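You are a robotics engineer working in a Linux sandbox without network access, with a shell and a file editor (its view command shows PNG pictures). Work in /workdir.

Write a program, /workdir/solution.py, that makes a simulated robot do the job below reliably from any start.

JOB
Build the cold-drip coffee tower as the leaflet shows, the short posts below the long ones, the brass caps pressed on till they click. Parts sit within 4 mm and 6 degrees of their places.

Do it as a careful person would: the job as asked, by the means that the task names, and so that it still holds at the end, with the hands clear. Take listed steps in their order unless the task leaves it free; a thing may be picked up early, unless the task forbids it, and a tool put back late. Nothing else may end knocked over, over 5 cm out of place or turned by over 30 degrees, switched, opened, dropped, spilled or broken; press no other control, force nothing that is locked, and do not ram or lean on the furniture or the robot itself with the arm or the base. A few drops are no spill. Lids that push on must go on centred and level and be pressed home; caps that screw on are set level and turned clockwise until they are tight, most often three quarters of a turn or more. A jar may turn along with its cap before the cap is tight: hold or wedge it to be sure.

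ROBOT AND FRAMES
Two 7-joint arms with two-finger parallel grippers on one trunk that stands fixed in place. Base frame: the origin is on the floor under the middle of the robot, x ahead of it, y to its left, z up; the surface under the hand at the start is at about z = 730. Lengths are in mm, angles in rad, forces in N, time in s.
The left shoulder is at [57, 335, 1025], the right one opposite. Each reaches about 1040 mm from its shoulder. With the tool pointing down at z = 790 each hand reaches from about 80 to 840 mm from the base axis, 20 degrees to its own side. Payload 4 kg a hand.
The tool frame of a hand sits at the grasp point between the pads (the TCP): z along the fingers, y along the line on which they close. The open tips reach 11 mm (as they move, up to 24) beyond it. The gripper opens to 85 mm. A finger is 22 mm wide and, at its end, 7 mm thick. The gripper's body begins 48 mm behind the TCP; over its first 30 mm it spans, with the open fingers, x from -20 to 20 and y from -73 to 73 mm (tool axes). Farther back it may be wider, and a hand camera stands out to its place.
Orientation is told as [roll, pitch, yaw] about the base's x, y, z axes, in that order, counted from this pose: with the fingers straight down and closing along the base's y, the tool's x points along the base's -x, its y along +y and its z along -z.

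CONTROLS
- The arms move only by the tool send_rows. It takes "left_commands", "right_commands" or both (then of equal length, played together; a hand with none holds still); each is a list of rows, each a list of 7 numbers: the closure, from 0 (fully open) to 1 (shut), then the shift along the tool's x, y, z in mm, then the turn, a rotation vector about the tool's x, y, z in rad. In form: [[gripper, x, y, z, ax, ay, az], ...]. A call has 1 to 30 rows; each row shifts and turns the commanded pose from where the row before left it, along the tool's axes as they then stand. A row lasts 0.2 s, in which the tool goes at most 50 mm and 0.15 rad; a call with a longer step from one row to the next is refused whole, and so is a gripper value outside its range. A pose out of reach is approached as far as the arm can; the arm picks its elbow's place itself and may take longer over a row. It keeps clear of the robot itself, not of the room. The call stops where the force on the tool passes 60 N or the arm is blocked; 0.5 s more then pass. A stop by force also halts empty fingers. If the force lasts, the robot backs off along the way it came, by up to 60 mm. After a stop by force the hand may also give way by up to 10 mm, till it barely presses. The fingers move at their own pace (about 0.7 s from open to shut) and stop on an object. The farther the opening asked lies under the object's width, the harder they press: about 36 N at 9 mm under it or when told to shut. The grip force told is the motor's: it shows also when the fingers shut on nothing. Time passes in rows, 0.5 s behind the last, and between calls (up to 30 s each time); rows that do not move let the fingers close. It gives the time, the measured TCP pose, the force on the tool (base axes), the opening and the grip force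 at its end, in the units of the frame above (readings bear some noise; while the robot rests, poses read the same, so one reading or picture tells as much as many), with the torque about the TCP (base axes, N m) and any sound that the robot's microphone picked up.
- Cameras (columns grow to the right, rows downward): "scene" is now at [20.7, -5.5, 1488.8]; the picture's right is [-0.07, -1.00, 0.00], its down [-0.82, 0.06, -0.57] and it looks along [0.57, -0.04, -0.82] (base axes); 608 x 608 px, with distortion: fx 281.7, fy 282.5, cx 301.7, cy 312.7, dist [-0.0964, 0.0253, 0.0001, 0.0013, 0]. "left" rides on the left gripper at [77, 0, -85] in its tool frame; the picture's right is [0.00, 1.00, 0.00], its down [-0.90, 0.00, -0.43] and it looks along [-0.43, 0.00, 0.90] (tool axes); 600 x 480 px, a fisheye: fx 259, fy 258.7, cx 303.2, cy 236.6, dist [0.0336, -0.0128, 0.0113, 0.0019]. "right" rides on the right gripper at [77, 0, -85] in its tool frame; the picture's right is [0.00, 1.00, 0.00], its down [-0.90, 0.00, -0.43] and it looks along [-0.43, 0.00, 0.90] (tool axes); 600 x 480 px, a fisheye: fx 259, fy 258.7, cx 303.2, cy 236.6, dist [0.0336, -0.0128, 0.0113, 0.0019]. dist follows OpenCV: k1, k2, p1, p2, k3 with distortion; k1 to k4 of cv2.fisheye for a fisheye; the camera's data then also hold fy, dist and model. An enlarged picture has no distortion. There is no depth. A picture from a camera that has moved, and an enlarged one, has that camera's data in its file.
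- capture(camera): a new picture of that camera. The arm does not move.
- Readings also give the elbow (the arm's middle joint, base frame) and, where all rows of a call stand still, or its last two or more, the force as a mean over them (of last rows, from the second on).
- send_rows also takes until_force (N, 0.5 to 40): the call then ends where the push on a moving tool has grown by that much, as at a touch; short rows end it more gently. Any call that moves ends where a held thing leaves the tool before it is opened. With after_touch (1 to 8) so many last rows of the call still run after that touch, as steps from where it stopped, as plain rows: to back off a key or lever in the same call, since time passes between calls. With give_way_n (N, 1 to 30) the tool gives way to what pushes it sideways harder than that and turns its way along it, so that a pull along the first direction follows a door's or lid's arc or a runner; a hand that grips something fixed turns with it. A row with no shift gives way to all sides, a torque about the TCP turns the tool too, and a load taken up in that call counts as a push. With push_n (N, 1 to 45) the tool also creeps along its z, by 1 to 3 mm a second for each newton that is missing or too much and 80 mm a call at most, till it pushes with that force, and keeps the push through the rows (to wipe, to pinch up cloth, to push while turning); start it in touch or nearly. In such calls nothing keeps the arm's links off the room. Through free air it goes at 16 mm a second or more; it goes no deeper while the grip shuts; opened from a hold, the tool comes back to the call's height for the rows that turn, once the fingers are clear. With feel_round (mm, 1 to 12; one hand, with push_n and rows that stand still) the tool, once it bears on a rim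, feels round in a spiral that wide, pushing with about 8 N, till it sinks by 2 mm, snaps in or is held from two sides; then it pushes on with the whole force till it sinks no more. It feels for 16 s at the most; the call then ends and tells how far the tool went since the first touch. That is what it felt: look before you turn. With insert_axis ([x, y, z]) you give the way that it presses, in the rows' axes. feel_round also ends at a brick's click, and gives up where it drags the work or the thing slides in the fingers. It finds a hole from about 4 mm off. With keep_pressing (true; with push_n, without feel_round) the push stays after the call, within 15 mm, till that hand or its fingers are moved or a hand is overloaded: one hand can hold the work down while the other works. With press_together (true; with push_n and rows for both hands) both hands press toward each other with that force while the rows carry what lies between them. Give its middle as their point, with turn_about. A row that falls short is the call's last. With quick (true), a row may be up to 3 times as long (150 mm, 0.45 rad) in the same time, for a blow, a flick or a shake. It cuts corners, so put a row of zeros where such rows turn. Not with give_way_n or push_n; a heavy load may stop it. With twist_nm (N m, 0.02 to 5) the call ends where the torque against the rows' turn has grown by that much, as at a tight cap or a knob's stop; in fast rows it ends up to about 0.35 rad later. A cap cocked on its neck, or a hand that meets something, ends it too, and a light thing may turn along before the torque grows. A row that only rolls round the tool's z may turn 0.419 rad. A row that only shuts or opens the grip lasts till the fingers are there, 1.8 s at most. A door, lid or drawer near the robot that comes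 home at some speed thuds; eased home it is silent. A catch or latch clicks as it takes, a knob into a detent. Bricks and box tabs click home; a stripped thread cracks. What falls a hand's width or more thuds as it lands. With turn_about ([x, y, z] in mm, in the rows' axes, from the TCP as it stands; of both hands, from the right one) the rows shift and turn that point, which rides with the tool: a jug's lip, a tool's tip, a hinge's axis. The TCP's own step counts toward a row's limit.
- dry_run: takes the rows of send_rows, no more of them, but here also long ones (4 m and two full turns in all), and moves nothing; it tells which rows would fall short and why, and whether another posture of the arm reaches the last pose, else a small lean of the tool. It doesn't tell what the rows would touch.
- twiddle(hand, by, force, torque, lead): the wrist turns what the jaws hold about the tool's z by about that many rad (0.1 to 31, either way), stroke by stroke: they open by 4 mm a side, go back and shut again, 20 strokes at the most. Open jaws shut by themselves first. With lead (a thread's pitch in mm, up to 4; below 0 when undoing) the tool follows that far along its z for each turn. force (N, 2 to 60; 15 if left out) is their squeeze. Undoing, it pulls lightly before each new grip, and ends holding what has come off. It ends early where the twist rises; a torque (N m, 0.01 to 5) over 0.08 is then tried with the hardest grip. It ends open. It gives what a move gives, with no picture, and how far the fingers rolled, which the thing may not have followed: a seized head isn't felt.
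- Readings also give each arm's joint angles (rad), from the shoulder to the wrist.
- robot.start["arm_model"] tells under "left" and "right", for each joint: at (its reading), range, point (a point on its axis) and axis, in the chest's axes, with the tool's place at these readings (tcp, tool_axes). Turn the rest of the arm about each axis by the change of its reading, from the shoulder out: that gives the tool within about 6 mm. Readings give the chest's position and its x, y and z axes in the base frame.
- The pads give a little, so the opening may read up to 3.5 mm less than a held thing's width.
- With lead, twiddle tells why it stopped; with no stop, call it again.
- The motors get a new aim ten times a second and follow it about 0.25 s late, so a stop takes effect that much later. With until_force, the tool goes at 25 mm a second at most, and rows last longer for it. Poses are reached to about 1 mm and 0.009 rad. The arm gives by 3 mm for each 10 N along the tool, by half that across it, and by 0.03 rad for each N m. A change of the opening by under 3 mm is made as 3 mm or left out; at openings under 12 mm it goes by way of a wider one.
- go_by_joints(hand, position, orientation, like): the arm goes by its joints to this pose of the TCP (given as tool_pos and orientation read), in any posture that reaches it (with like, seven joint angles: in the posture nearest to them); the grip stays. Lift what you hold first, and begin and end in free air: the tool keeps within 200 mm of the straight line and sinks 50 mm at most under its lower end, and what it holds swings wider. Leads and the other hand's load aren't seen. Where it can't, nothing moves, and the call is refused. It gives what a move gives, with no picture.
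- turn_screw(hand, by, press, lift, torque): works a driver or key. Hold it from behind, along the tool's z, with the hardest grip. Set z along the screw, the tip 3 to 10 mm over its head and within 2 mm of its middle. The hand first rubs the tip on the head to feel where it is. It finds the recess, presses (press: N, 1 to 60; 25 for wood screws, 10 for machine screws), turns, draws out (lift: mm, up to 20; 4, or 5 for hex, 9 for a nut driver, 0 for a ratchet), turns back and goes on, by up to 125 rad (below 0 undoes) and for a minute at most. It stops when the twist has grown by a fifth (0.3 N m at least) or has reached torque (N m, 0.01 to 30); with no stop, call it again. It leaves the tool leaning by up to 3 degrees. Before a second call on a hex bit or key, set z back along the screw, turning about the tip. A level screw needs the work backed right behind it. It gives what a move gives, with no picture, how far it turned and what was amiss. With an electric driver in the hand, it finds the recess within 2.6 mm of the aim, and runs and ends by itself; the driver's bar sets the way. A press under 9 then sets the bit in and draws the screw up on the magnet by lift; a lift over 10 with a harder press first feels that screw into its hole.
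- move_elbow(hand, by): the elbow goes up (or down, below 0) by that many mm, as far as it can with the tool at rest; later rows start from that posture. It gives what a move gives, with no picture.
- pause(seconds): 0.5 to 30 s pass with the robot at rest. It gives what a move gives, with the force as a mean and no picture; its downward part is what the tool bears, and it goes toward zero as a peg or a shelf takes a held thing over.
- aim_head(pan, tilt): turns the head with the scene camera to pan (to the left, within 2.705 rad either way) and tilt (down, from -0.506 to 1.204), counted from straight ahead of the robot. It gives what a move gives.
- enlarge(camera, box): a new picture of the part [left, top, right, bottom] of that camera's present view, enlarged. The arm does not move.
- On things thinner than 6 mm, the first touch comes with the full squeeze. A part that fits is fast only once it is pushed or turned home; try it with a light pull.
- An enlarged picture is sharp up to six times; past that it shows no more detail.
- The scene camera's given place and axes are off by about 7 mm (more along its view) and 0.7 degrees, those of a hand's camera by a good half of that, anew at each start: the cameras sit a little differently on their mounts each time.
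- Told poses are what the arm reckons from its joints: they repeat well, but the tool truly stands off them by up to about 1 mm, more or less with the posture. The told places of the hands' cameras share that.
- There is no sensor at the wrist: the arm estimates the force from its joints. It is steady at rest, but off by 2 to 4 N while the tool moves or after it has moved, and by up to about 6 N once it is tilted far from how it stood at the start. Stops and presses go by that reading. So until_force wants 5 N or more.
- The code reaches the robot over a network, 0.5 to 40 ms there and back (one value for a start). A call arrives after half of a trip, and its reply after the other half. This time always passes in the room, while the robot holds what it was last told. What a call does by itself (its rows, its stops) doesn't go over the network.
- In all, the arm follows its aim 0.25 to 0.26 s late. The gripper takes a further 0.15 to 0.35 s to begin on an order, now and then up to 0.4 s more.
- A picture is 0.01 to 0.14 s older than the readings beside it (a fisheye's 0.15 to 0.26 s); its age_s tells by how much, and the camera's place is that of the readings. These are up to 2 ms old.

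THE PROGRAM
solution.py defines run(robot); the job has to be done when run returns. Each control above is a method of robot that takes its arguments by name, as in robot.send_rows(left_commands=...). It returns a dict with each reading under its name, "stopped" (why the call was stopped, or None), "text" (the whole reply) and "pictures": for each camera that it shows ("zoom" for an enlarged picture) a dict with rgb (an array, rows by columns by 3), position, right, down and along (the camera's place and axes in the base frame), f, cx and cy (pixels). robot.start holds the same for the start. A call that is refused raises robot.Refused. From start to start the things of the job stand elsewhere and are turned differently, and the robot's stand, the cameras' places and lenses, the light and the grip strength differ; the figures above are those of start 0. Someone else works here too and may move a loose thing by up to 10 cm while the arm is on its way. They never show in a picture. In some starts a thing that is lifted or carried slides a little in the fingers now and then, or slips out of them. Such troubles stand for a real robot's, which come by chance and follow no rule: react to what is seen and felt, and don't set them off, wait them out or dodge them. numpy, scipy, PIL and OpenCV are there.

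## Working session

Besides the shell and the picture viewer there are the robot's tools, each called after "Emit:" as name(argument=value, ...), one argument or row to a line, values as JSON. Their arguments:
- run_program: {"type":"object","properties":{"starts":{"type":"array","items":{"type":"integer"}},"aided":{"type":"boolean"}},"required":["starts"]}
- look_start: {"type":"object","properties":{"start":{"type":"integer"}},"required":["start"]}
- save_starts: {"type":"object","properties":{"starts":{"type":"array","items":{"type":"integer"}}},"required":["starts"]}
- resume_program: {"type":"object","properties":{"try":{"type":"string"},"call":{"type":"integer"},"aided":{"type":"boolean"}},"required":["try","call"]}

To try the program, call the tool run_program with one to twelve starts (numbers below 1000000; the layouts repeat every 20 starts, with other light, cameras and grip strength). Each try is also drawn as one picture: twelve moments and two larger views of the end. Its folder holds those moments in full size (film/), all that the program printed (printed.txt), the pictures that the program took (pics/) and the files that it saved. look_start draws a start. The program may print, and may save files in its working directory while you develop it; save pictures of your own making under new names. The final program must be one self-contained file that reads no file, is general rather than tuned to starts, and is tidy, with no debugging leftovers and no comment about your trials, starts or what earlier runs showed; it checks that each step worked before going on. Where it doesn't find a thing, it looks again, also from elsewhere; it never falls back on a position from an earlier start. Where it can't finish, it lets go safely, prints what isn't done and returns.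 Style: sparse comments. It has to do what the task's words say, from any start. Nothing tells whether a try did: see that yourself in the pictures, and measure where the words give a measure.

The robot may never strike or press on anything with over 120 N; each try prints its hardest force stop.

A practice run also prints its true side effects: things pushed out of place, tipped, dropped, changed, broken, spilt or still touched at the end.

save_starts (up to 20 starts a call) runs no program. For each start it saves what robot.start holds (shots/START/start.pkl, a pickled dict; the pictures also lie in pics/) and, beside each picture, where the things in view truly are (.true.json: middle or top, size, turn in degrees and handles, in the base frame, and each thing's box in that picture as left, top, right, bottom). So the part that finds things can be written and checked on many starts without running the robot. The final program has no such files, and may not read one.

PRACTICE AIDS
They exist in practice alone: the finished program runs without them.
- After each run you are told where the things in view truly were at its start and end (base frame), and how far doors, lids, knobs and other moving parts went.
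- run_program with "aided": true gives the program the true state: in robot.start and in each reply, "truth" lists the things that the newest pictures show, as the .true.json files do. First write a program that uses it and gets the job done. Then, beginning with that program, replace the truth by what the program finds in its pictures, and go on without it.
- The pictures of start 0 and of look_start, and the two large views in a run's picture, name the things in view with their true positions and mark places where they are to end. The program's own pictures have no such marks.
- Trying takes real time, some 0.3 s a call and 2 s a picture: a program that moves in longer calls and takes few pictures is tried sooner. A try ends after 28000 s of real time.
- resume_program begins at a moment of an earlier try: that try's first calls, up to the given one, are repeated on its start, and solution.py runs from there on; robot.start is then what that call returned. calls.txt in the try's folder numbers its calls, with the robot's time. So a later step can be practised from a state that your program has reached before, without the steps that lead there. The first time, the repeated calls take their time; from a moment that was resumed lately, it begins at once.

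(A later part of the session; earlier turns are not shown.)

```bash
cd /workdir && cat src/1_geometry.py src/2_arm.py src/3_seeing.py
```

```text
"""Builds the cold-drip coffee tower. Lengths are in mm, angles in rad, forces in N."""
import heapq
import re
import time
from contextlib import suppress
from dataclasses import dataclass, field, replace
from functools import partial

import cv2
import numpy as np
from scipy.optimize import least_squares
from scipy.spatial.transform import Rotation

UP = np.array([0.0, 0.0, 1.0])
FINGERS_DOWN = np.diag([-1.0, 1.0, -1.0])
TABLE_Z = 730.0


class Trouble(Exception):
    """A step did not work."""


# ---------------------------------------------------------------- geometry

def unit(v):
    return v / np.maximum(np.linalg.norm(v, axis=-1, keepdims=True), 1e-9)


def turn(axis, angle):
    """Rotation matrices about coordinate axis 0, 1 or 2."""
    angle = np.asarray(angle, float)
    i, j = (axis + 1) % 3, (axis + 2) % 3
    m = np.zeros(angle.shape + (3, 3))
    m[..., axis, axis] = 1
    m[..., i, i] = m[..., j, j] = np.cos(angle)
    m[..., j, i] = np.sin(angle)
    m[..., i, j] = -np.sin(angle)
    return m


def pose(place=(0, 0, 0), axes=np.eye(3)):
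    place, axes = np.asarray(place, float), np.asarray(axes, float)
    m = np.zeros(np.broadcast_shapes(place.shape[:-1], axes.shape[:-2]) + (4, 4))
    m[..., :3, :3], m[..., :3, 3], m[..., 3, 3] = axes, place, 1
    return m


def spun(angle):
    return pose(axes=turn(2, angle))


def shifted(frame, by):
    return pose(by) @ frame


def raised(frame, height):
    return shifted(frame, np.multiply.outer(height, UP))


def nudge(step):
    """The pose for three shifts and a rotation vector."""
    return pose(step[:3], Rotation.from_rotvec(step[3:6]).as_matrix())


def inverse(frame):
    return np.linalg.inv(frame)


def carry(frame, points):
    return points @ np.swapaxes(frame[..., :3, :3], -1, -2) + frame[..., None, :3, 3]


def rotation_between(a, b):
    return Rotation.from_matrix(a[:3, :3].T @ b[:3, :3]).as_rotvec()


def yaw_of(frame):
    return np.arctan2(frame[1, 0], frame[0, 0])


def is_lying(frame):
    return abs(frame[2, 2]) < 0.95


def apart(a, b):
    """Level distance of two poses."""
    return np.linalg.norm(a[:2, 3] - b[:2, 3])


def leaning(heading, lean, spin=np.pi):
    """Tool axes with the fingers leaning toward heading; a spin of pi has the camera on top."""
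    return turn(2, heading) @ turn(1, -np.asarray(lean)) @ FINGERS_DOWN @ turn(2, spin)


# ---------------------------------------------------------------- the arms' shape

JOINT_LIMITS = np.array([[-3.05, -2.19, -3.05, 0.04, -3.05, -2.04, -3.05],
                         [3.05, 2.19, 3.05, 2.53, 3.05, 2.04, 3.05]])
JOINT_OFFSETS = np.array([[60, 330, 896.4], [0, 5.4, 128.4], [0, 6.4, 210.4], [0, -6.4, 210.4],
                          [0, -6.4, 208.4], [0, -0.3, 105.9], [0, 0, 167.5]])
UPPER_ARM, FOREARM, HAND = 420.8, 314.3, 309.55
TOOL_IN_FLANGE = np.diag([-1.0, -1.0, 1.0])
FULL_GAP = 85.2


def forward(side, q):
    """The tool's pose and the joints' places; side is 1 for the left arm, -1 for the right."""
    axes, place, joints = np.eye(3), np.zeros(q.shape[:-1] + (3,)), []
    for i, offset in enumerate(JOINT_OFFSETS * [1, side, 1]):
        place = place + axes @ offset
        joints.append(place)
        axes = axes @ (turn(1, q[..., i]) if i % 2 else turn(2, (side if i else -side) * q[..., i]))
    return pose(place + 142.05 * axes[..., 2], axes @ TOOL_IN_FLANGE), np.stack(joints, -2)


def backward(side, tool, swivel, wrist_sign):
    """Joint angles for tool poses, the elbow swivelled outward from upright; NaN out of reach."""
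    shoulder = np.array([59, side * 335, 1024.8])
    swivel = np.asarray(swivel)[..., None]
    wrist = tool[..., :3, 3] - HAND * tool[..., :3, 2]
    with np.errstate(invalid='ignore'):
        for _ in range(3):
            span = np.linalg.norm(wrist - shoulder, axis=-1, keepdims=True)
            out = (wrist - shoulder) / span
            top = unit(UP - out[..., 2:] * out)
            along = (UPPER_ARM ** 2 - FOREARM ** 2 + span ** 2) / (2 * span)
            off = np.cos(swivel) * top + np.sin(swivel) * side * np.cross(top, out)
            upper = along * out + np.sqrt(UPPER_ARM ** 2 - along ** 2) * off
            a, b = np.arctan2(upper[..., 1], upper[..., 0]), np.arccos(upper[..., 2] / UPPER_ARM)
            axes = turn(2, a) @ turn(1, b)
            fore = np.einsum('...ji,...j->...i', axes, wrist - shoulder - upper)
            c, d = np.arctan2(fore[..., 1], fore[..., 0]), np.arccos(fore[..., 2] / FOREARM)
            m = np.swapaxes(axes @ turn(2, c) @ turn(1, d), -1, -2) @ tool[..., :3, :3] @ TOOL_IN_FLANGE
            s = wrist_sign
            q = np.stack([-side * a, b, side * c, d, side * np.arctan2(s * m[..., 1, 2], s * m[..., 0, 2]),
                          s * np.arccos(m[..., 2, 2]), side * np.arctan2(s * m[..., 2, 1], -s * m[..., 2, 0])], -1)
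            wrist = wrist + tool[..., :3, 3] - forward(side, q)[0][..., :3, 3]
    return q


def awkwardness(q):
    """A cost that grows toward joint limits and singular postures; infinite at them."""
    room = np.concatenate([np.minimum(q - JOINT_LIMITS[0], JOINT_LIMITS[1] - q),
                           q[..., 3:4] - 0.3, np.abs(q[..., 5:6]) - 0.1, q[..., 1:2] + 0.05], -1)
    cost = (np.maximum(0, 1 - room / 0.4) ** 2).sum(-1) * 6
    return np.where((room > 0.08).all(-1), cost, np.inf)


def tip_reach(gap):
    """How far the finger tips stand beyond the TCP."""
    return np.sqrt(57.15 ** 2 - (gap / 2 - 5.2) ** 2) - 32.6


def finger_balls(gap):
    """Balls (x, y, z, radius) in the tool frame that fill the fingers; the pads come first."""
    half, tip = gap / 2, tip_reach(gap)
    one = [(x, half + 3.3, tip - z, 3.4) for x in (-7.7, 0, 7.7) for z in (3.4, 11, 19, 27, 35)]
    one += [(x, half + 10, tip - z, 4) for x in (-3.5, 3.5) for z in (11, 22, 33)]
    one += [(x, half + y, tip - z, 8) for x in (-11, 11) for y, z in ((8, 45), (23, 48))]
    knee = np.array([half + 23, tip - 48]), np.array([56 + gap * 0.11, -64 - gap * 0.27])
    root = np.array([half + 8, tip - 45]), np.array([13, -80])
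    for a, b in (knee, root):
        one += [(x, *(a + t * (b - a)), 9) for x in (-10, 10) for t in (0.33, 0.66, 1)]
    one = np.array(one)
    return np.stack([one, one * [1, -1, 1, 1]], 1).reshape(-1, 4)


PAD_BALLS = 30
BODY_BALLS = np.array(
    [(0, y, -67, 21) for y in (-12, 12)] + [(0, y, -88, 22) for y in (-24, 0, 24)]
    + [(x, y, -112, 18) for x in (-14, 14) for y in (-16, 16)]
    + [(-40, y, z, 19) for y in (-10, 10) for z in (-97, -112)]
    + [(85, 0, -99, 22), (58, 0, -112, 9)] + [(60, y, -154, 20) for y in (-30, 0, 30)]
    + [(0, 0, z, 42) for z in (-135, -165, -195, -225)] + [(0, 0, -260, 52), (0, 0, -310, 64)], float)


def hand_balls(gap, load=None):
    return np.vstack([finger_balls(gap), BODY_BALLS] + ([] if load is None else [load]))


def moved_balls(frame, balls):
    return np.c_[carry(frame, balls[:, :3]), balls[:, 3]]


def link_balls(joints):
    shoulder, elbow, wrist = (joints[..., i:i + 1, :] for i in (1, 3, 5))
    t = np.linspace(0.2, 1, 5)[:, None]
    places = np.concatenate([shoulder + t * (elbow - shoulder), elbow + t[:-1] * (wrist - elbow)], -2)
    return places, np.array([54, 54, 54, 58, 64, 54, 50, 50, 54.0])


class Obstacles:
    """Boxes, cylinders (each a pose and sizes) and balls that a moving arm keeps clear of."""

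    def __init__(self, boxes=(), cylinders=(), balls=np.zeros((0, 4))):
        self.boxes, self.cylinders, self.balls = list(boxes), list(cylinders), balls

    def distance(self, points, reach=145):
        shape, points = points.shape[:-1], points.reshape(-1, 3).astype(np.float32)
        best = np.full(len(points), reach, np.float32)
        for frame, half in self.boxes:
            over = np.abs(carry(inverse(frame).astype(np.float32), points)) - np.float32(half)
            best = np.minimum(best, np.linalg.norm(np.maximum(over, 0), axis=1) + np.minimum(over.max(1), 0))
        for frame, radius, low, high in self.cylinders:
            middle = frame[:3, 3] + frame[:3, 2] * (low + high) / 2
            offset = points - middle.astype(np.float32)
            square = np.einsum('ij,ij->i', offset, offset)
            near = np.flatnonzero(square < (np.hypot(radius, (high - low) / 2) + reach) ** 2)
            z = offset[near] @ frame[:3, 2]
            side, end = np.sqrt(np.maximum(square[near] - z * z, 0)) - radius, np.abs(z) - (high - low) / 2
            gap = np.hypot(np.maximum(side, 0), np.maximum(end, 0)) + np.minimum(np.maximum(side, end), 0)
            best[near] = np.minimum(best[near], gap)
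        for ball in self.balls.astype(np.float32):
            offset = points - ball[:3]
            best = np.minimum(best, np.sqrt(np.einsum('ij,ij->i', offset, offset)) - ball[3])
        return best.reshape(shape)

    def hand_clearance(self, tools, balls):
        return (self.distance(carry(tools, balls[:, :3])) - balls[:, 3]).min(-1)

    def link_clearance(self, joints):
        places, radii = link_balls(joints)
        return (self.distance(places) - radii).min(-1)

    def clearance(self, side, q, balls):
        tools, joints = forward(side, q)
        return np.minimum(self.hand_clearance(tools, balls), self.link_clearance(joints))


def find_route(side, start, goal, balls, obstacles, rest):
    """Postures from start to goal whose straight joint moves keep clear of the obstacles."""
    ends = obstacles.clearance(side, np.array([start, goal]), balls)
    end_places = forward(side, np.array([start, goal]))[0][:, :3, 3]

    def is_free(a, b, margin):
        q = np.linspace(a, b, int(np.abs(b - a) @ [70, 70, 50, 50, 30, 30, 10]) + 3)
        away = np.linalg.norm(forward(side, q)[0][:, None, :3, 3] - end_places, axis=-1)
        needed = np.minimum(margin, (ends - 1.5 + 0.15 * away).min(-1))
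        return all((obstacles.clearance(side, q[k::4], balls) >= needed[k::4]).all() for k in range(min(4, len(q))))

    rng = np.random.default_rng(0)
    for margin, count in ((25, 0), (25, 40), (20, 120), (10, 200)):
        blend = start + rng.random((count, 1)) * (goal - start)
        lifted = blend + rng.random((count, 1)) * (rest - blend) * [0.3, 1, 0.3, 0.5, 0, 0.3, 0]
        extra = np.clip(lifted + rng.normal(0, 0.15, (count, 7)), *(JOINT_LIMITS * 0.97))
        extra[:, 3] = np.maximum(extra[:, 3], 0.4)
        if count:
            extra = extra[obstacles.clearance(side, extra, balls) > margin + 5]
        nodes = np.vstack([start, goal, extra])
        cost = np.abs(nodes[:, None] - nodes).max(-1) + 0.1 * np.abs(nodes[:, None] - nodes).sum(-1) + 0.3
        heap, done = [(0.0, 0.0, [0])], set()
        while heap:
            _, spent, path = heapq.heappop(heap)
            last = path[-1]
            if last in done or (len(path) > 1 and not is_free(nodes[path[-2]], nodes[last], margin)):
                continue
            if last == 1:
                return list(nodes[path])
            done.add(last)
            for k in set(range(len(nodes))) - done:
                heapq.heappush(heap, (spent + cost[last, k] + cost[k, 1], spent + cost[last, k], path + [k]))
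    raise Trouble('no clear way for the arm')


def short_legs(side, a, b):
    """Splits a joint move till the tool stays near the straight line of each leg."""
    places = forward(side, np.linspace(a, b, 15))[0][:, :3, 3]
    sag = min(places[0, 2], places[-1, 2]) - places[:, 2].min()
    if sag < 25 and np.linalg.norm(places - np.linspace(places[0], places[-1], 15), axis=1).max() < 100:
        return [b]
    return short_legs(side, a, (a + b) / 2) + short_legs(side, (a + b) / 2, b)


# ---------------------------------------------------------------- pictures

class View:
    """A picture and its camera; fix is the calibrated step from the told pose to the true one."""

    def __init__(self, picture, fix, balls=np.zeros((0, 4))):
        self.picture, self.balls = picture, balls
        axes = Rotation.from_matrix(np.array([picture[k] for k in ('right', 'down', 'along')]).T).as_matrix()
        self.told = pose(picture['position'], axes)
        self.frame = self.told @ nudge(fix)
        self.image = cv2.GaussianBlur(np.sqrt(picture['rgb'].astype(np.float32) + 8) * 20, (0, 0), 0.7)
        column = cv2.blur(self.image, (1, 7))
        slope = np.linalg.norm(column[:, 2:] - column[:, :-2], axis=2)
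        self.grain = np.median(slope[picture['rgb'][:, 1:-1].max(2) >= np.median(picture['rgb'])]) + 0.1

    @property
    def eye(self):
        return self.frame[:3, 3]

    def project(self, points):
        p = self.picture
        x, y, z = np.moveaxis((points - self.eye) @ self.frame[:3, :3], -1, 0)
        if p.get('model') == 'fisheye':
            off = np.hypot(x, y) + 1e-9
            angle = np.minimum(np.arctan2(off, z), 1.5)
            scale = angle * np.polyval([*p['dist'][::-1], 1], angle ** 2) / off
            x, y = x * scale, y * scale
        else:
            x, y = x / np.maximum(z, 1e-3), y / np.maximum(z, 1e-3)
            if 'dist' in p:
                k1, k2, p1, p2, k3 = p['dist']
                r = x * x + y * y
                s = np.polyval([k3, k2, k1, 1], r)
                x, y = x * s + 2 * p1 * x * y + p2 * (r + 2 * x * x), y * s + p1 * (r + 2 * y * y) + 2 * p2 * x * y
        return np.stack([p['f'] * x + p['cx'], p.get('fy', p['f']) * y + p['cy']], -1)

    def shows(self, pixels, border=3):
        height, width = self.image.shape[:2]
        inside = ((pixels > border) & (pixels < [width - 1 - border, height - 1 - border])).all(-1)
        if self.picture.get('model') == 'fisheye':
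            inside &= np.linalg.norm(pixels - [self.picture['cx'], self.picture['cy']], axis=-1) < 295 - border
        return inside

    def scale(self, point):
        """Pixels to the millimetre at a point."""
        return self.picture['f'] / max((point - self.eye) @ self.frame[:3, 2], 0.6 * np.linalg.norm(point - self.eye))


def in_sight(eye, points, balls):
    """Which points the balls do not hide."""
    rays = points - eye
    length = np.linalg.norm(rays, axis=1, keepdims=True)
    centres, radii = balls[:, :3] - eye, balls[:, 3] + 2.2
    along = np.clip(rays / length @ centres.T, 0, length)
    miss = (centres ** 2).sum(1) - 2 * along * (rays / length @ centres.T) + along ** 2
    return ~((miss < radii ** 2) & (np.linalg.norm(centres, axis=1) > radii + 5)).any(1)


def sample(image, pixels):
    """Bilinear samples for a two-dimensional array of pixel places."""
    pixels = np.clip(pixels, -50, 5000).astype(np.float32)
    return cv2.remap(image, pixels[..., 0], pixels[..., 1], cv2.INTER_LINEAR, borderMode=cv2.BORDER_REPLICATE)


def stitch(pictures):
    """Joins enlargements from one camera pose into one picture."""
    f = np.mean([p['f'] for p in pictures])
    spans = np.array([(np.array([[0, 0], p['rgb'].shape[1::-1]]) - [p['cx'], p['cy']]) * f / p['f'] for p in pictures])
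    low = spans[:, 0].min(0)
    size = tuple((spans[:, 1].max(0) - low).astype(int))
    total, weight = np.zeros((*size[::-1], 3), np.float32), np.zeros(size[::-1], np.float32)
    for p, span in zip(pictures, spans):
        warp = np.c_[np.eye(2) * f / p['f'], span[0] - low]
        cover = cv2.warpAffine(np.ones(p['rgb'].shape[:2], np.float32), warp, size) > 0.999
        total[cover] += cv2.warpAffine(p['rgb'].astype(np.float32), warp, size)[cover]
        weight += cover
    return dict(pictures[0], rgb=total / np.maximum(weight, 1)[..., None], f=f, cx=-low[0], cy=-low[1])


def log_colours(rgb):
    """Red and blue against green, and brightness, as logarithms."""
    r, g, b = np.moveaxis(np.log(np.asarray(rgb, np.float32) + 6), -1, 0)
    return np.stack([r - g, b - g, g], -1)
```

```bash
cd /workdir && cat src/4_shapes.py
```

```text
# ---------------------------------------------------------------- the parts' shapes

class Body:
    """A turned solid. Its profile runs up the outside; a third number marks a visible crease."""
    GRAIN = 0.25

    def __init__(self, profile, centre=(0, 0)):
        self.corners = np.array([p[:2] for p in profile], float)
        self.creases = [len(p) > 2 for p in profile]
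        self.centre = np.array([*centre, 0.0])
        self.low = self.corners[:, 1].min() - 1
        cells = np.round((self.corners - [0, self.low]) / self.GRAIN).astype(np.int32)
        filled = cv2.fillPoly(np.zeros(cells.max(0)[::-1] + 4, np.uint8), [cells], 1)
        self.filled = cv2.erode(filled, np.ones((3, 3), np.uint8)).astype(bool)

    def contains(self, points):
        p = points - self.centre
        rows, columns = self.filled.shape
        return self.filled[np.clip((p[..., 2] - self.low) / self.GRAIN + 0.5, 0, rows - 1).astype(int),
                           np.clip(np.hypot(p[..., 0], p[..., 1]) / self.GRAIN + 0.5, 0, columns - 1).astype(int)]

    def edges(self, eye, step):
        """Points and tangents of the silhouette and creases as seen from eye."""
        eye = eye - self.centre
        reach, bearing = max(np.hypot(*eye[:2]), 1e-6), np.arctan2(eye[1], eye[0])
        normals = np.diff(self.corners, axis=0)[:, ::-1] * [1, -1]
        found = []
        for i in range(1, len(self.corners) - 1):
            r, z = self.corners[i]
            points, tangents, angles = circle(r, z, step)
            facing = np.outer(reach * np.cos(angles - bearing) - r, normals[i - 1:i + 1, 0]) \
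                + (eye[2] - z) * normals[i - 1:i + 1, 1]
            convex = np.linalg.det(normals[i - 1:i + 1]) > 0
            keep = (convex & (facing.prod(1) < 0)) | self.creases[i]
            found.append((points[keep], tangents[keep]))
            (r1, z1), (out, up) = self.corners[i + 1], normals[i]
            if out > 0 and abs(r - up * (eye[2] - z) / out) < reach:
                half = np.arccos((r - up * (eye[2] - z) / out) / reach)
                count = round(np.hypot(r1 - r, z1 - z) / step)
                t = (np.arange(count)[:, None] + 0.5) / max(count, 1)
                for angle in (bearing - half, bearing + half):
                    a, b = (np.array([u * np.cos(angle), u * np.sin(angle), v]) for u, v in ((r, z), (r1, z1)))
                    found.append((a + t * (b - a), np.tile(unit(b - a), (count, 1))))
        return np.vstack([f[0] for f in found]) + self.centre, np.vstack([f[1] for f in found])


def circle(radius, z, step):
    angles = np.linspace(0, 2 * np.pi, int(np.clip(2 * np.pi * radius / step, 14, 140)), endpoint=False)
    c, s = np.cos(angles), np.sin(angles)
    return np.c_[radius * c, radius * s, z + 0 * c], np.c_[-s, c, 0 * c], angles


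@dataclass(eq=False)
class Shape:
    name: str
    material: str
    bodies: list
    hull: list                                      # cylinders (radius, low, high) that enclose it
    holes: list = field(default_factory=list)       # (place, radius) of further round edges

    @property
    def height(self):
        return self.hull[-1][2]

    @property
    def radius(self):
        return max(h[0] for h in self.hull)

    @property
    def telling(self):
        """The search score above which a find is believed."""
        return {'glass': 0.18, 'brass': 0.45, 'white': 0.37, 'pale': 0.35}.get(self.material, 0.28 + 0.14 * (self.radius < 50))

    @property
    def convincing(self):
        """The fit in a close view above which the part is taken to be there."""
        return {'glass': 0.25, 'pale': 0.4}.get(self.material, 0.5)

    def edges(self, eye, step):
        found = [body.edges(eye, step) for body in self.bodies]
        for place, radius in self.holes:
            points, tangents, _ = circle(radius, 0, step / 2)
            found.append((points + place, tangents))
        return np.vstack([f[0] for f in found]), np.vstack([f[1] for f in found])

    def balls(self):
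        """Balls that cover the part, for planning while it is held."""
        found = []
        for radius, low, high in self.hull:
            size = max(min(radius, (high - low) / 2, 14), 3)
            ring = circle(radius - size, 0, 1.3 * size)[0] if radius > size + 1 else np.zeros((1, 3))
            for z in np.linspace(low + size, high - size, int((high - low) / (1.5 * size)) + 1):
                found += [(x, y, z, size + 1) for x, y, _ in ring]
        return np.array(found)


BASE_TOP, PEG_LENGTH, PIN_LENGTH, SHELF_THICKNESS = 20.0, 18.0, 28.0, 12.0
POST_PLACES = 64 * turn(2, np.arange(3) * 2 * np.pi / 3)[:, :, 0]
THIRD = 2 * np.pi / 3


def pin_profile(low, top):
    return [(5, low), (5, top - 1.6, 1), (3.4, top, 1), (0, top)]


def post_shape(name, length):
    top = length + PIN_LENGTH
    profile = [(0, 0), (9, 0), (10, 1), (10, length - 0.4), (9.8, length, 1)] + pin_profile(length, top)
    return Shape(name, 'pale', [Body(profile)], [(10, 0, length), (5, length, top)])


BASE = Shape('tower base', 'dark', [
    Body([(0, 0), (86.5, 0), (88, 1.5), (88, 17.6), (87.3, 19.3), (85.6, 20), (0, 20)]),
    Body([(34.7, 20), (38, 20), (38, 24, 1), (34.7, 24, 1), (34.7, 20)]),
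    *[Body([(0, 20)] + pin_profile(20, 38), p[:2]) for p in POST_PLACES]], [(88, 0, 24)])
SHELF = Shape('round shelf', 'dark', [
    Body([(19.5, 6), (19.5, 0, 1), (83.5, 0), (85, 1.5), (85, 10), (84.4, 11.4), (83, 12), (19.5, 12, 1), (19.5, 6)])],
    [(85, 0, 12)], [(p + 12 * UP, 5.6) for p in POST_PLACES])
SHORT_POST, LONG_POST = post_shape('short post', 100), post_shape('long post', 140)
CARAFE = Shape('glass carafe', 'glass', [
    Body([(0, 0), (32.5, 0), (34.4, 1.5), (34.4, 32.3), (20.5, 67), (20.5, 78), (24.3, 85.5, 1), (21.7, 85.5, 1),
          (18, 78), (18, 67), (31.5, 33), (31.5, 3), (0, 3)])], [(34, 0, 46), (29, 46, 60), (23.5, 60, 86)])
CYLINDER = Shape('glass cylinder', 'glass', [
    Body([(0, 0), (18.7, 0), (18.7, 12), (26.8, 12), (26.8, 89.3, 1), (24.3, 89.3, 1), (24.3, 15, 1), (0, 15)])],
    [(19, 0, 12), (27, 12, 90)])
FLASK = Shape('water flask', 'glass', [
    Body([(0, 0), (15, 0), (15, 12), (23, 12), (36, 34), (36, 70), (21.5, 95), (21.5, 110, 1), (19, 110, 1),
          (19, 95), (33.5, 70), (33.5, 34), (21, 15), (0, 15)])],
    [(15, 0, 12), (30, 12, 24), (36, 24, 82), (29, 82, 95), (21.5, 95, 110)])
FILTER = Shape('coffee filter', 'white', [
    Body([(0, 0), (23, 0), (23, 4), (22.5, 4.5), (2, 4.5), (2, 70), (6.9, 70), (6.9, 83.3), (5.2, 85), (0, 85)])],
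    [(23, 0, 4), (2, 4, 70), (7, 70, 85)])
VALVE = Shape('drip valve', 'brass', [
    Body([(0, 0), (2, 0), (4.5, 8), (4.5, 20), (17.5, 20), (19, 21.5), (19, 32), (26, 32), (26, 47), (24.6, 48.5),
          (15.5, 48.5, 1), (15.5, 35), (0, 35)])], [(15, 0, 20), (19, 20, 32), (26, 32, 48)])
STOPPER = Shape('flask stopper', 'dark', [
    Body([(0, 0), (17.5, 0), (18.5, 1), (18.5, 7), (25, 7), (25, 13.8), (23.8, 15), (7, 15, 1), (7, 28), (5, 30),
          (0, 30)])], [(18.5, 0, 7), (25, 7, 15), (7, 15, 30)])
CAP = Shape('brass cap', 'brass', [
    Body([(0, 18), (5.4, 18), (5.4, 0, 1), (9.4, 0, 1), (9.4, 20), (7.5, 24.5), (3.8, 26), (0, 26.5)])], [(9.5, 0, 26.5)])


@dataclass(eq=False)
class Part:
    shape: Shape
    frame: np.ndarray
    lost: bool = False      # it is not at its frame, or has none yet
    refuted: bool = False   # a close look has shown that
    taken: bool = False     # it has been in a hand
    held: bool = False
    built: bool = False

    @property
    def middle(self):
        return self.frame[:3, 3] + self.frame[:3, 2] * self.shape.height / 2

    def turned(self, angles):
        """Its poses when turned about the upright through its middle."""
        return pose(self.middle) @ spun(angles) @ pose(-self.middle) @ self.frame


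# ---------------------------------------------------------------- fitting shapes to pictures

RAY_STEPS = np.r_[0.8, 1.5, 2.5, np.arange(4, 30, 2), np.arange(30, 200, 4)]


def outline(shape, frame, view, others=(), spacing=7):
    """The visible edge points and tangents of a shape, in its own frame."""
    step = np.clip(spacing / view.scale(frame[:3, 3] + frame[:3, 2] * shape.height / 2), 0.7, 8)
    points, tangents = shape.edges(carry(inverse(frame), view.eye[None])[0], step)
    world = carry(frame, points)
    keep = view.shows(view.project(world), 6) & in_sight(view.eye, world, view.balls)
    points, tangents, world = points[keep], tangents[keep], world[keep]
    rays = unit(view.eye - world)
    hidden = np.zeros(len(points), bool)
    for part in [Part(shape, frame), *others]:
        if part.shape.material != 'glass':
            middle = part.frame[:3, 3] + part.frame[:3, 2] * part.shape.height / 2 - world
            size = np.hypot(part.shape.radius, part.shape.height / 2)
            near = np.linalg.norm(np.cross(middle, rays), axis=1) < size
            begin = np.maximum((middle * rays).sum(1) - size, 0)[near, None]
            along = np.minimum(begin + RAY_STEPS, np.linalg.norm(view.eye - world[near], axis=1)[:, None])
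            local = carry(inverse(part.frame), world[near, None] + along[..., None] * rays[near, None])
            for body in part.shape.bodies:
                hidden[near] |= body.contains(local).any(1)
    return points[~hidden], tangents[~hidden]


def in_picture(view, frame, points, tangents):
    """Pixel places and unit normals of edge points."""
    pixels = view.project(carry(frame, points))
    along = unit(view.project(carry(frame, points + 0.1 * tangents)) - pixels)
    return pixels, along[..., ::-1] * [1, -1]


def edge_field(view, sharp, spread):
    """Edge directions as doubled angles, weighted by how far they stand above the grain."""
    image = cv2.GaussianBlur(view.image, (0, 0), sharp)
    gx, gy = cv2.Sobel(image, cv2.CV_32F, 1, 0), cv2.Sobel(image, cv2.CV_32F, 0, 1)
    power = (gx * gx + gy * gy).sum(2)
    doubled = np.dstack([(gx * gx - gy * gy).sum(2), 2 * (gx * gy).sum(2)])
    doubled /= (power + 5 * np.median(power[view.picture['rgb'].max(2) > 45]) + 1e-3)[..., None]
    return cv2.GaussianBlur(doubled, (0, 0), spread)


def match(view, field_, frames, points, tangents):
    """How well the outline lies on the picture's edges, for each of many poses."""
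    scores = []
    for some in np.array_split(frames, len(frames) // 2000 + 1):
        pixels, n = in_picture(view, some, points, tangents)
        c, s = np.moveaxis(sample(field_, pixels), -1, 0)
        agree = c * (n[..., 0] ** 2 - n[..., 1] ** 2) + 2 * s * n[..., 0] * n[..., 1]
        scores.append((agree * view.shows(pixels)).mean(1))
    return np.concatenate(scores)


def nearest_edges(view, pixels, normals, reach):
    """For each point the offset along its normal of the likeliest edge, and how clear that is."""
    offsets = np.arange(-reach - 1.5, reach + 1.6, 0.5)
    line = pixels[:, None] + offsets[:, None] * normals[:, None]
    beside = normals[:, None, ::-1] * [1, -1]
    colours = sum(sample(view.image, line + k * beside) for k in (-3, -1.5, 0, 1.5, 3)) / 5
    slope = np.linalg.norm(colours[:, 4:] - colours[:, :-4], axis=2)
    offsets = offsets[2:-2]
    peak = (slope[:, 1:-1] >= slope[:, :-2]) & (slope[:, 1:-1] > slope[:, 2:])
    worth = peak * np.sqrt(slope[:, 1:-1]) * np.exp(-(offsets[1:-1] / reach) ** 2)
    k, rows = worth.argmax(1) + 1, np.arange(len(pixels))
    a, b, c = slope[rows, k - 1], slope[rows, k], slope[rows, k + 1]
    found = offsets[k] + 0.25 * np.clip((a - c) / np.minimum(a - 2 * b + c, -1e-6), -1, 1)
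    return found, peak.any(1) * b ** 2 / (b ** 2 + (2.5 * view.grain) ** 2)


def refine(shape, frame, view, sigmas, pivot=None, others=()):
    """Moves a pose onto the picture's edges, by shifts and turns of the given sizes in pivot's frame.

    Gives the pose and how well its outline fits: near 0 where there is nothing, 1 at best."""
    pivot = frame if pivot is None else pivot
    local, sigmas = inverse(pivot) @ frame, np.asarray(sigmas, float)
    free, step = np.flatnonzero(sigmas), np.zeros(6)
    for reach in (2.5, 1.8, 1.2, 0.8, 0.6, 0.5):
        points, tangents = outline(shape, frame, view, others)
        if len(points) < 8:
            return frame, 0.0
        pixels, normals = in_picture(view, frame, points, tangents)
        scale = view.scale(carry(frame, points).mean(0))
        misses, clear = nearest_edges(view, pixels, normals, max(reach * scale, 1.5))
        trials = np.array([pivot @ nudge(step + 0.01 * sigmas * np.eye(6)[k]) @ local for k in free])
        slopes = ((view.project(carry(trials, points)) - pixels) * normals).sum(-1).T / 0.01
        change, slack = np.zeros(len(free)), max(0.4 * reach * scale, 0.5)
        for _ in range(6):
            weights = clear / (1 + 0.15 * scale) ** 2 / (1 + ((misses - slopes @ change) / slack) ** 2)
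            change = np.linalg.solve(slopes.T * weights @ slopes + np.eye(len(free)),
                                     slopes.T * weights @ misses - step[free] / sigmas[free])
        step[free] += change * sigmas[free]
        frame = pivot @ nudge(step) @ local
    return frame, match(view, edge_field(view, np.clip(0.25 * scale, 0.7, 2.5), 0.5), frame[None], points, tangents)[0]


def search(shape, frames, shifts, view, step, others=()):
    """The pose whose outline fits best, among all the frames moved by all the shifts."""
    scale = view.scale(frames[0][:3, 3])
    edges, found = edge_field(view, np.clip(0.3 * scale, 0.7, 2), max(0.45 * step * scale, 0.5)), [(-1, frames[0])]
    for frame in frames:
        points, tangents = outline(shape, frame, view, others, spacing=12)
        if len(points) >= 8:
            trials = shifted(frame, shifts)
            scores = match(view, edges, trials, points, tangents) * len(points) / (len(points) + 8)
            found.append((scores.max(), trials[scores.argmax()]))
    return max(found, key=lambda f: f[0])[1]


def level_grid(reach, step):
    x, y = np.meshgrid(*[np.arange(-reach, reach + 1e-6, step)] * 2)
    return np.stack([x, y, 0 * x], -1)[np.hypot(x, y) <= reach + 1e-6]


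def settle(part, view, reach, others, sigmas=(2, 2, 0, 0, 0, 0.05), turns=(0,)):
    """The pose of a resting part in a close view, within reach of its frame, and how well it fits."""
    shape = part.shape
    frame = search(shape, part.turned(np.array(turns)), level_grid(reach, 1.5), view, 1.5, others)
    sigmas = np.multiply(sigmas, [1, 1, 1, 1, 1, is_lying(frame) or shape in (BASE, SHELF)])
    return refine(shape, frame, view, sigmas, pose(Part(shape, frame).middle), others)


def shows_bore(view, frame):
    """Whether a cap's dark bore is seen where this pose has its open end."""
    bore, rim = (np.median(sample(view.image, view.project(carry(frame, circle(r, 0, 1)[0]))[None])[..., 1]) for r in (3, 7.5))
    return rim > 1.4 * bore


def locate(part, view, reach, others, sigmas=(2, 2, 0, 0, 0, 0.05)):
    """Like settle, for a part that may be turned any way."""
    shape = part.shape
    frame, fit = settle(part, view, reach, others, sigmas, np.arange(0, 2 * np.pi, 0.16) if is_lying(part.frame) else (0,))
    if shape in (BASE, SHELF):
        return settle(Part(shape, frame), view, 1.5, others, sigmas, np.arange(-THIRD / 2, THIRD / 2, 0.03))
    if shape is CAP and is_lying(frame):
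        other_way = settle(Part(CAP, frame), view, 6, others, sigmas, np.pi + np.array([-0.1, 0, 0.1]))
        facing, averted = sorted([(frame, fit), other_way], key=lambda f: f[0][:3, 2] @ (view.eye - frame[:3, 3]))
        return facing if shows_bore(view, facing[0]) else averted
    return frame, fit
```

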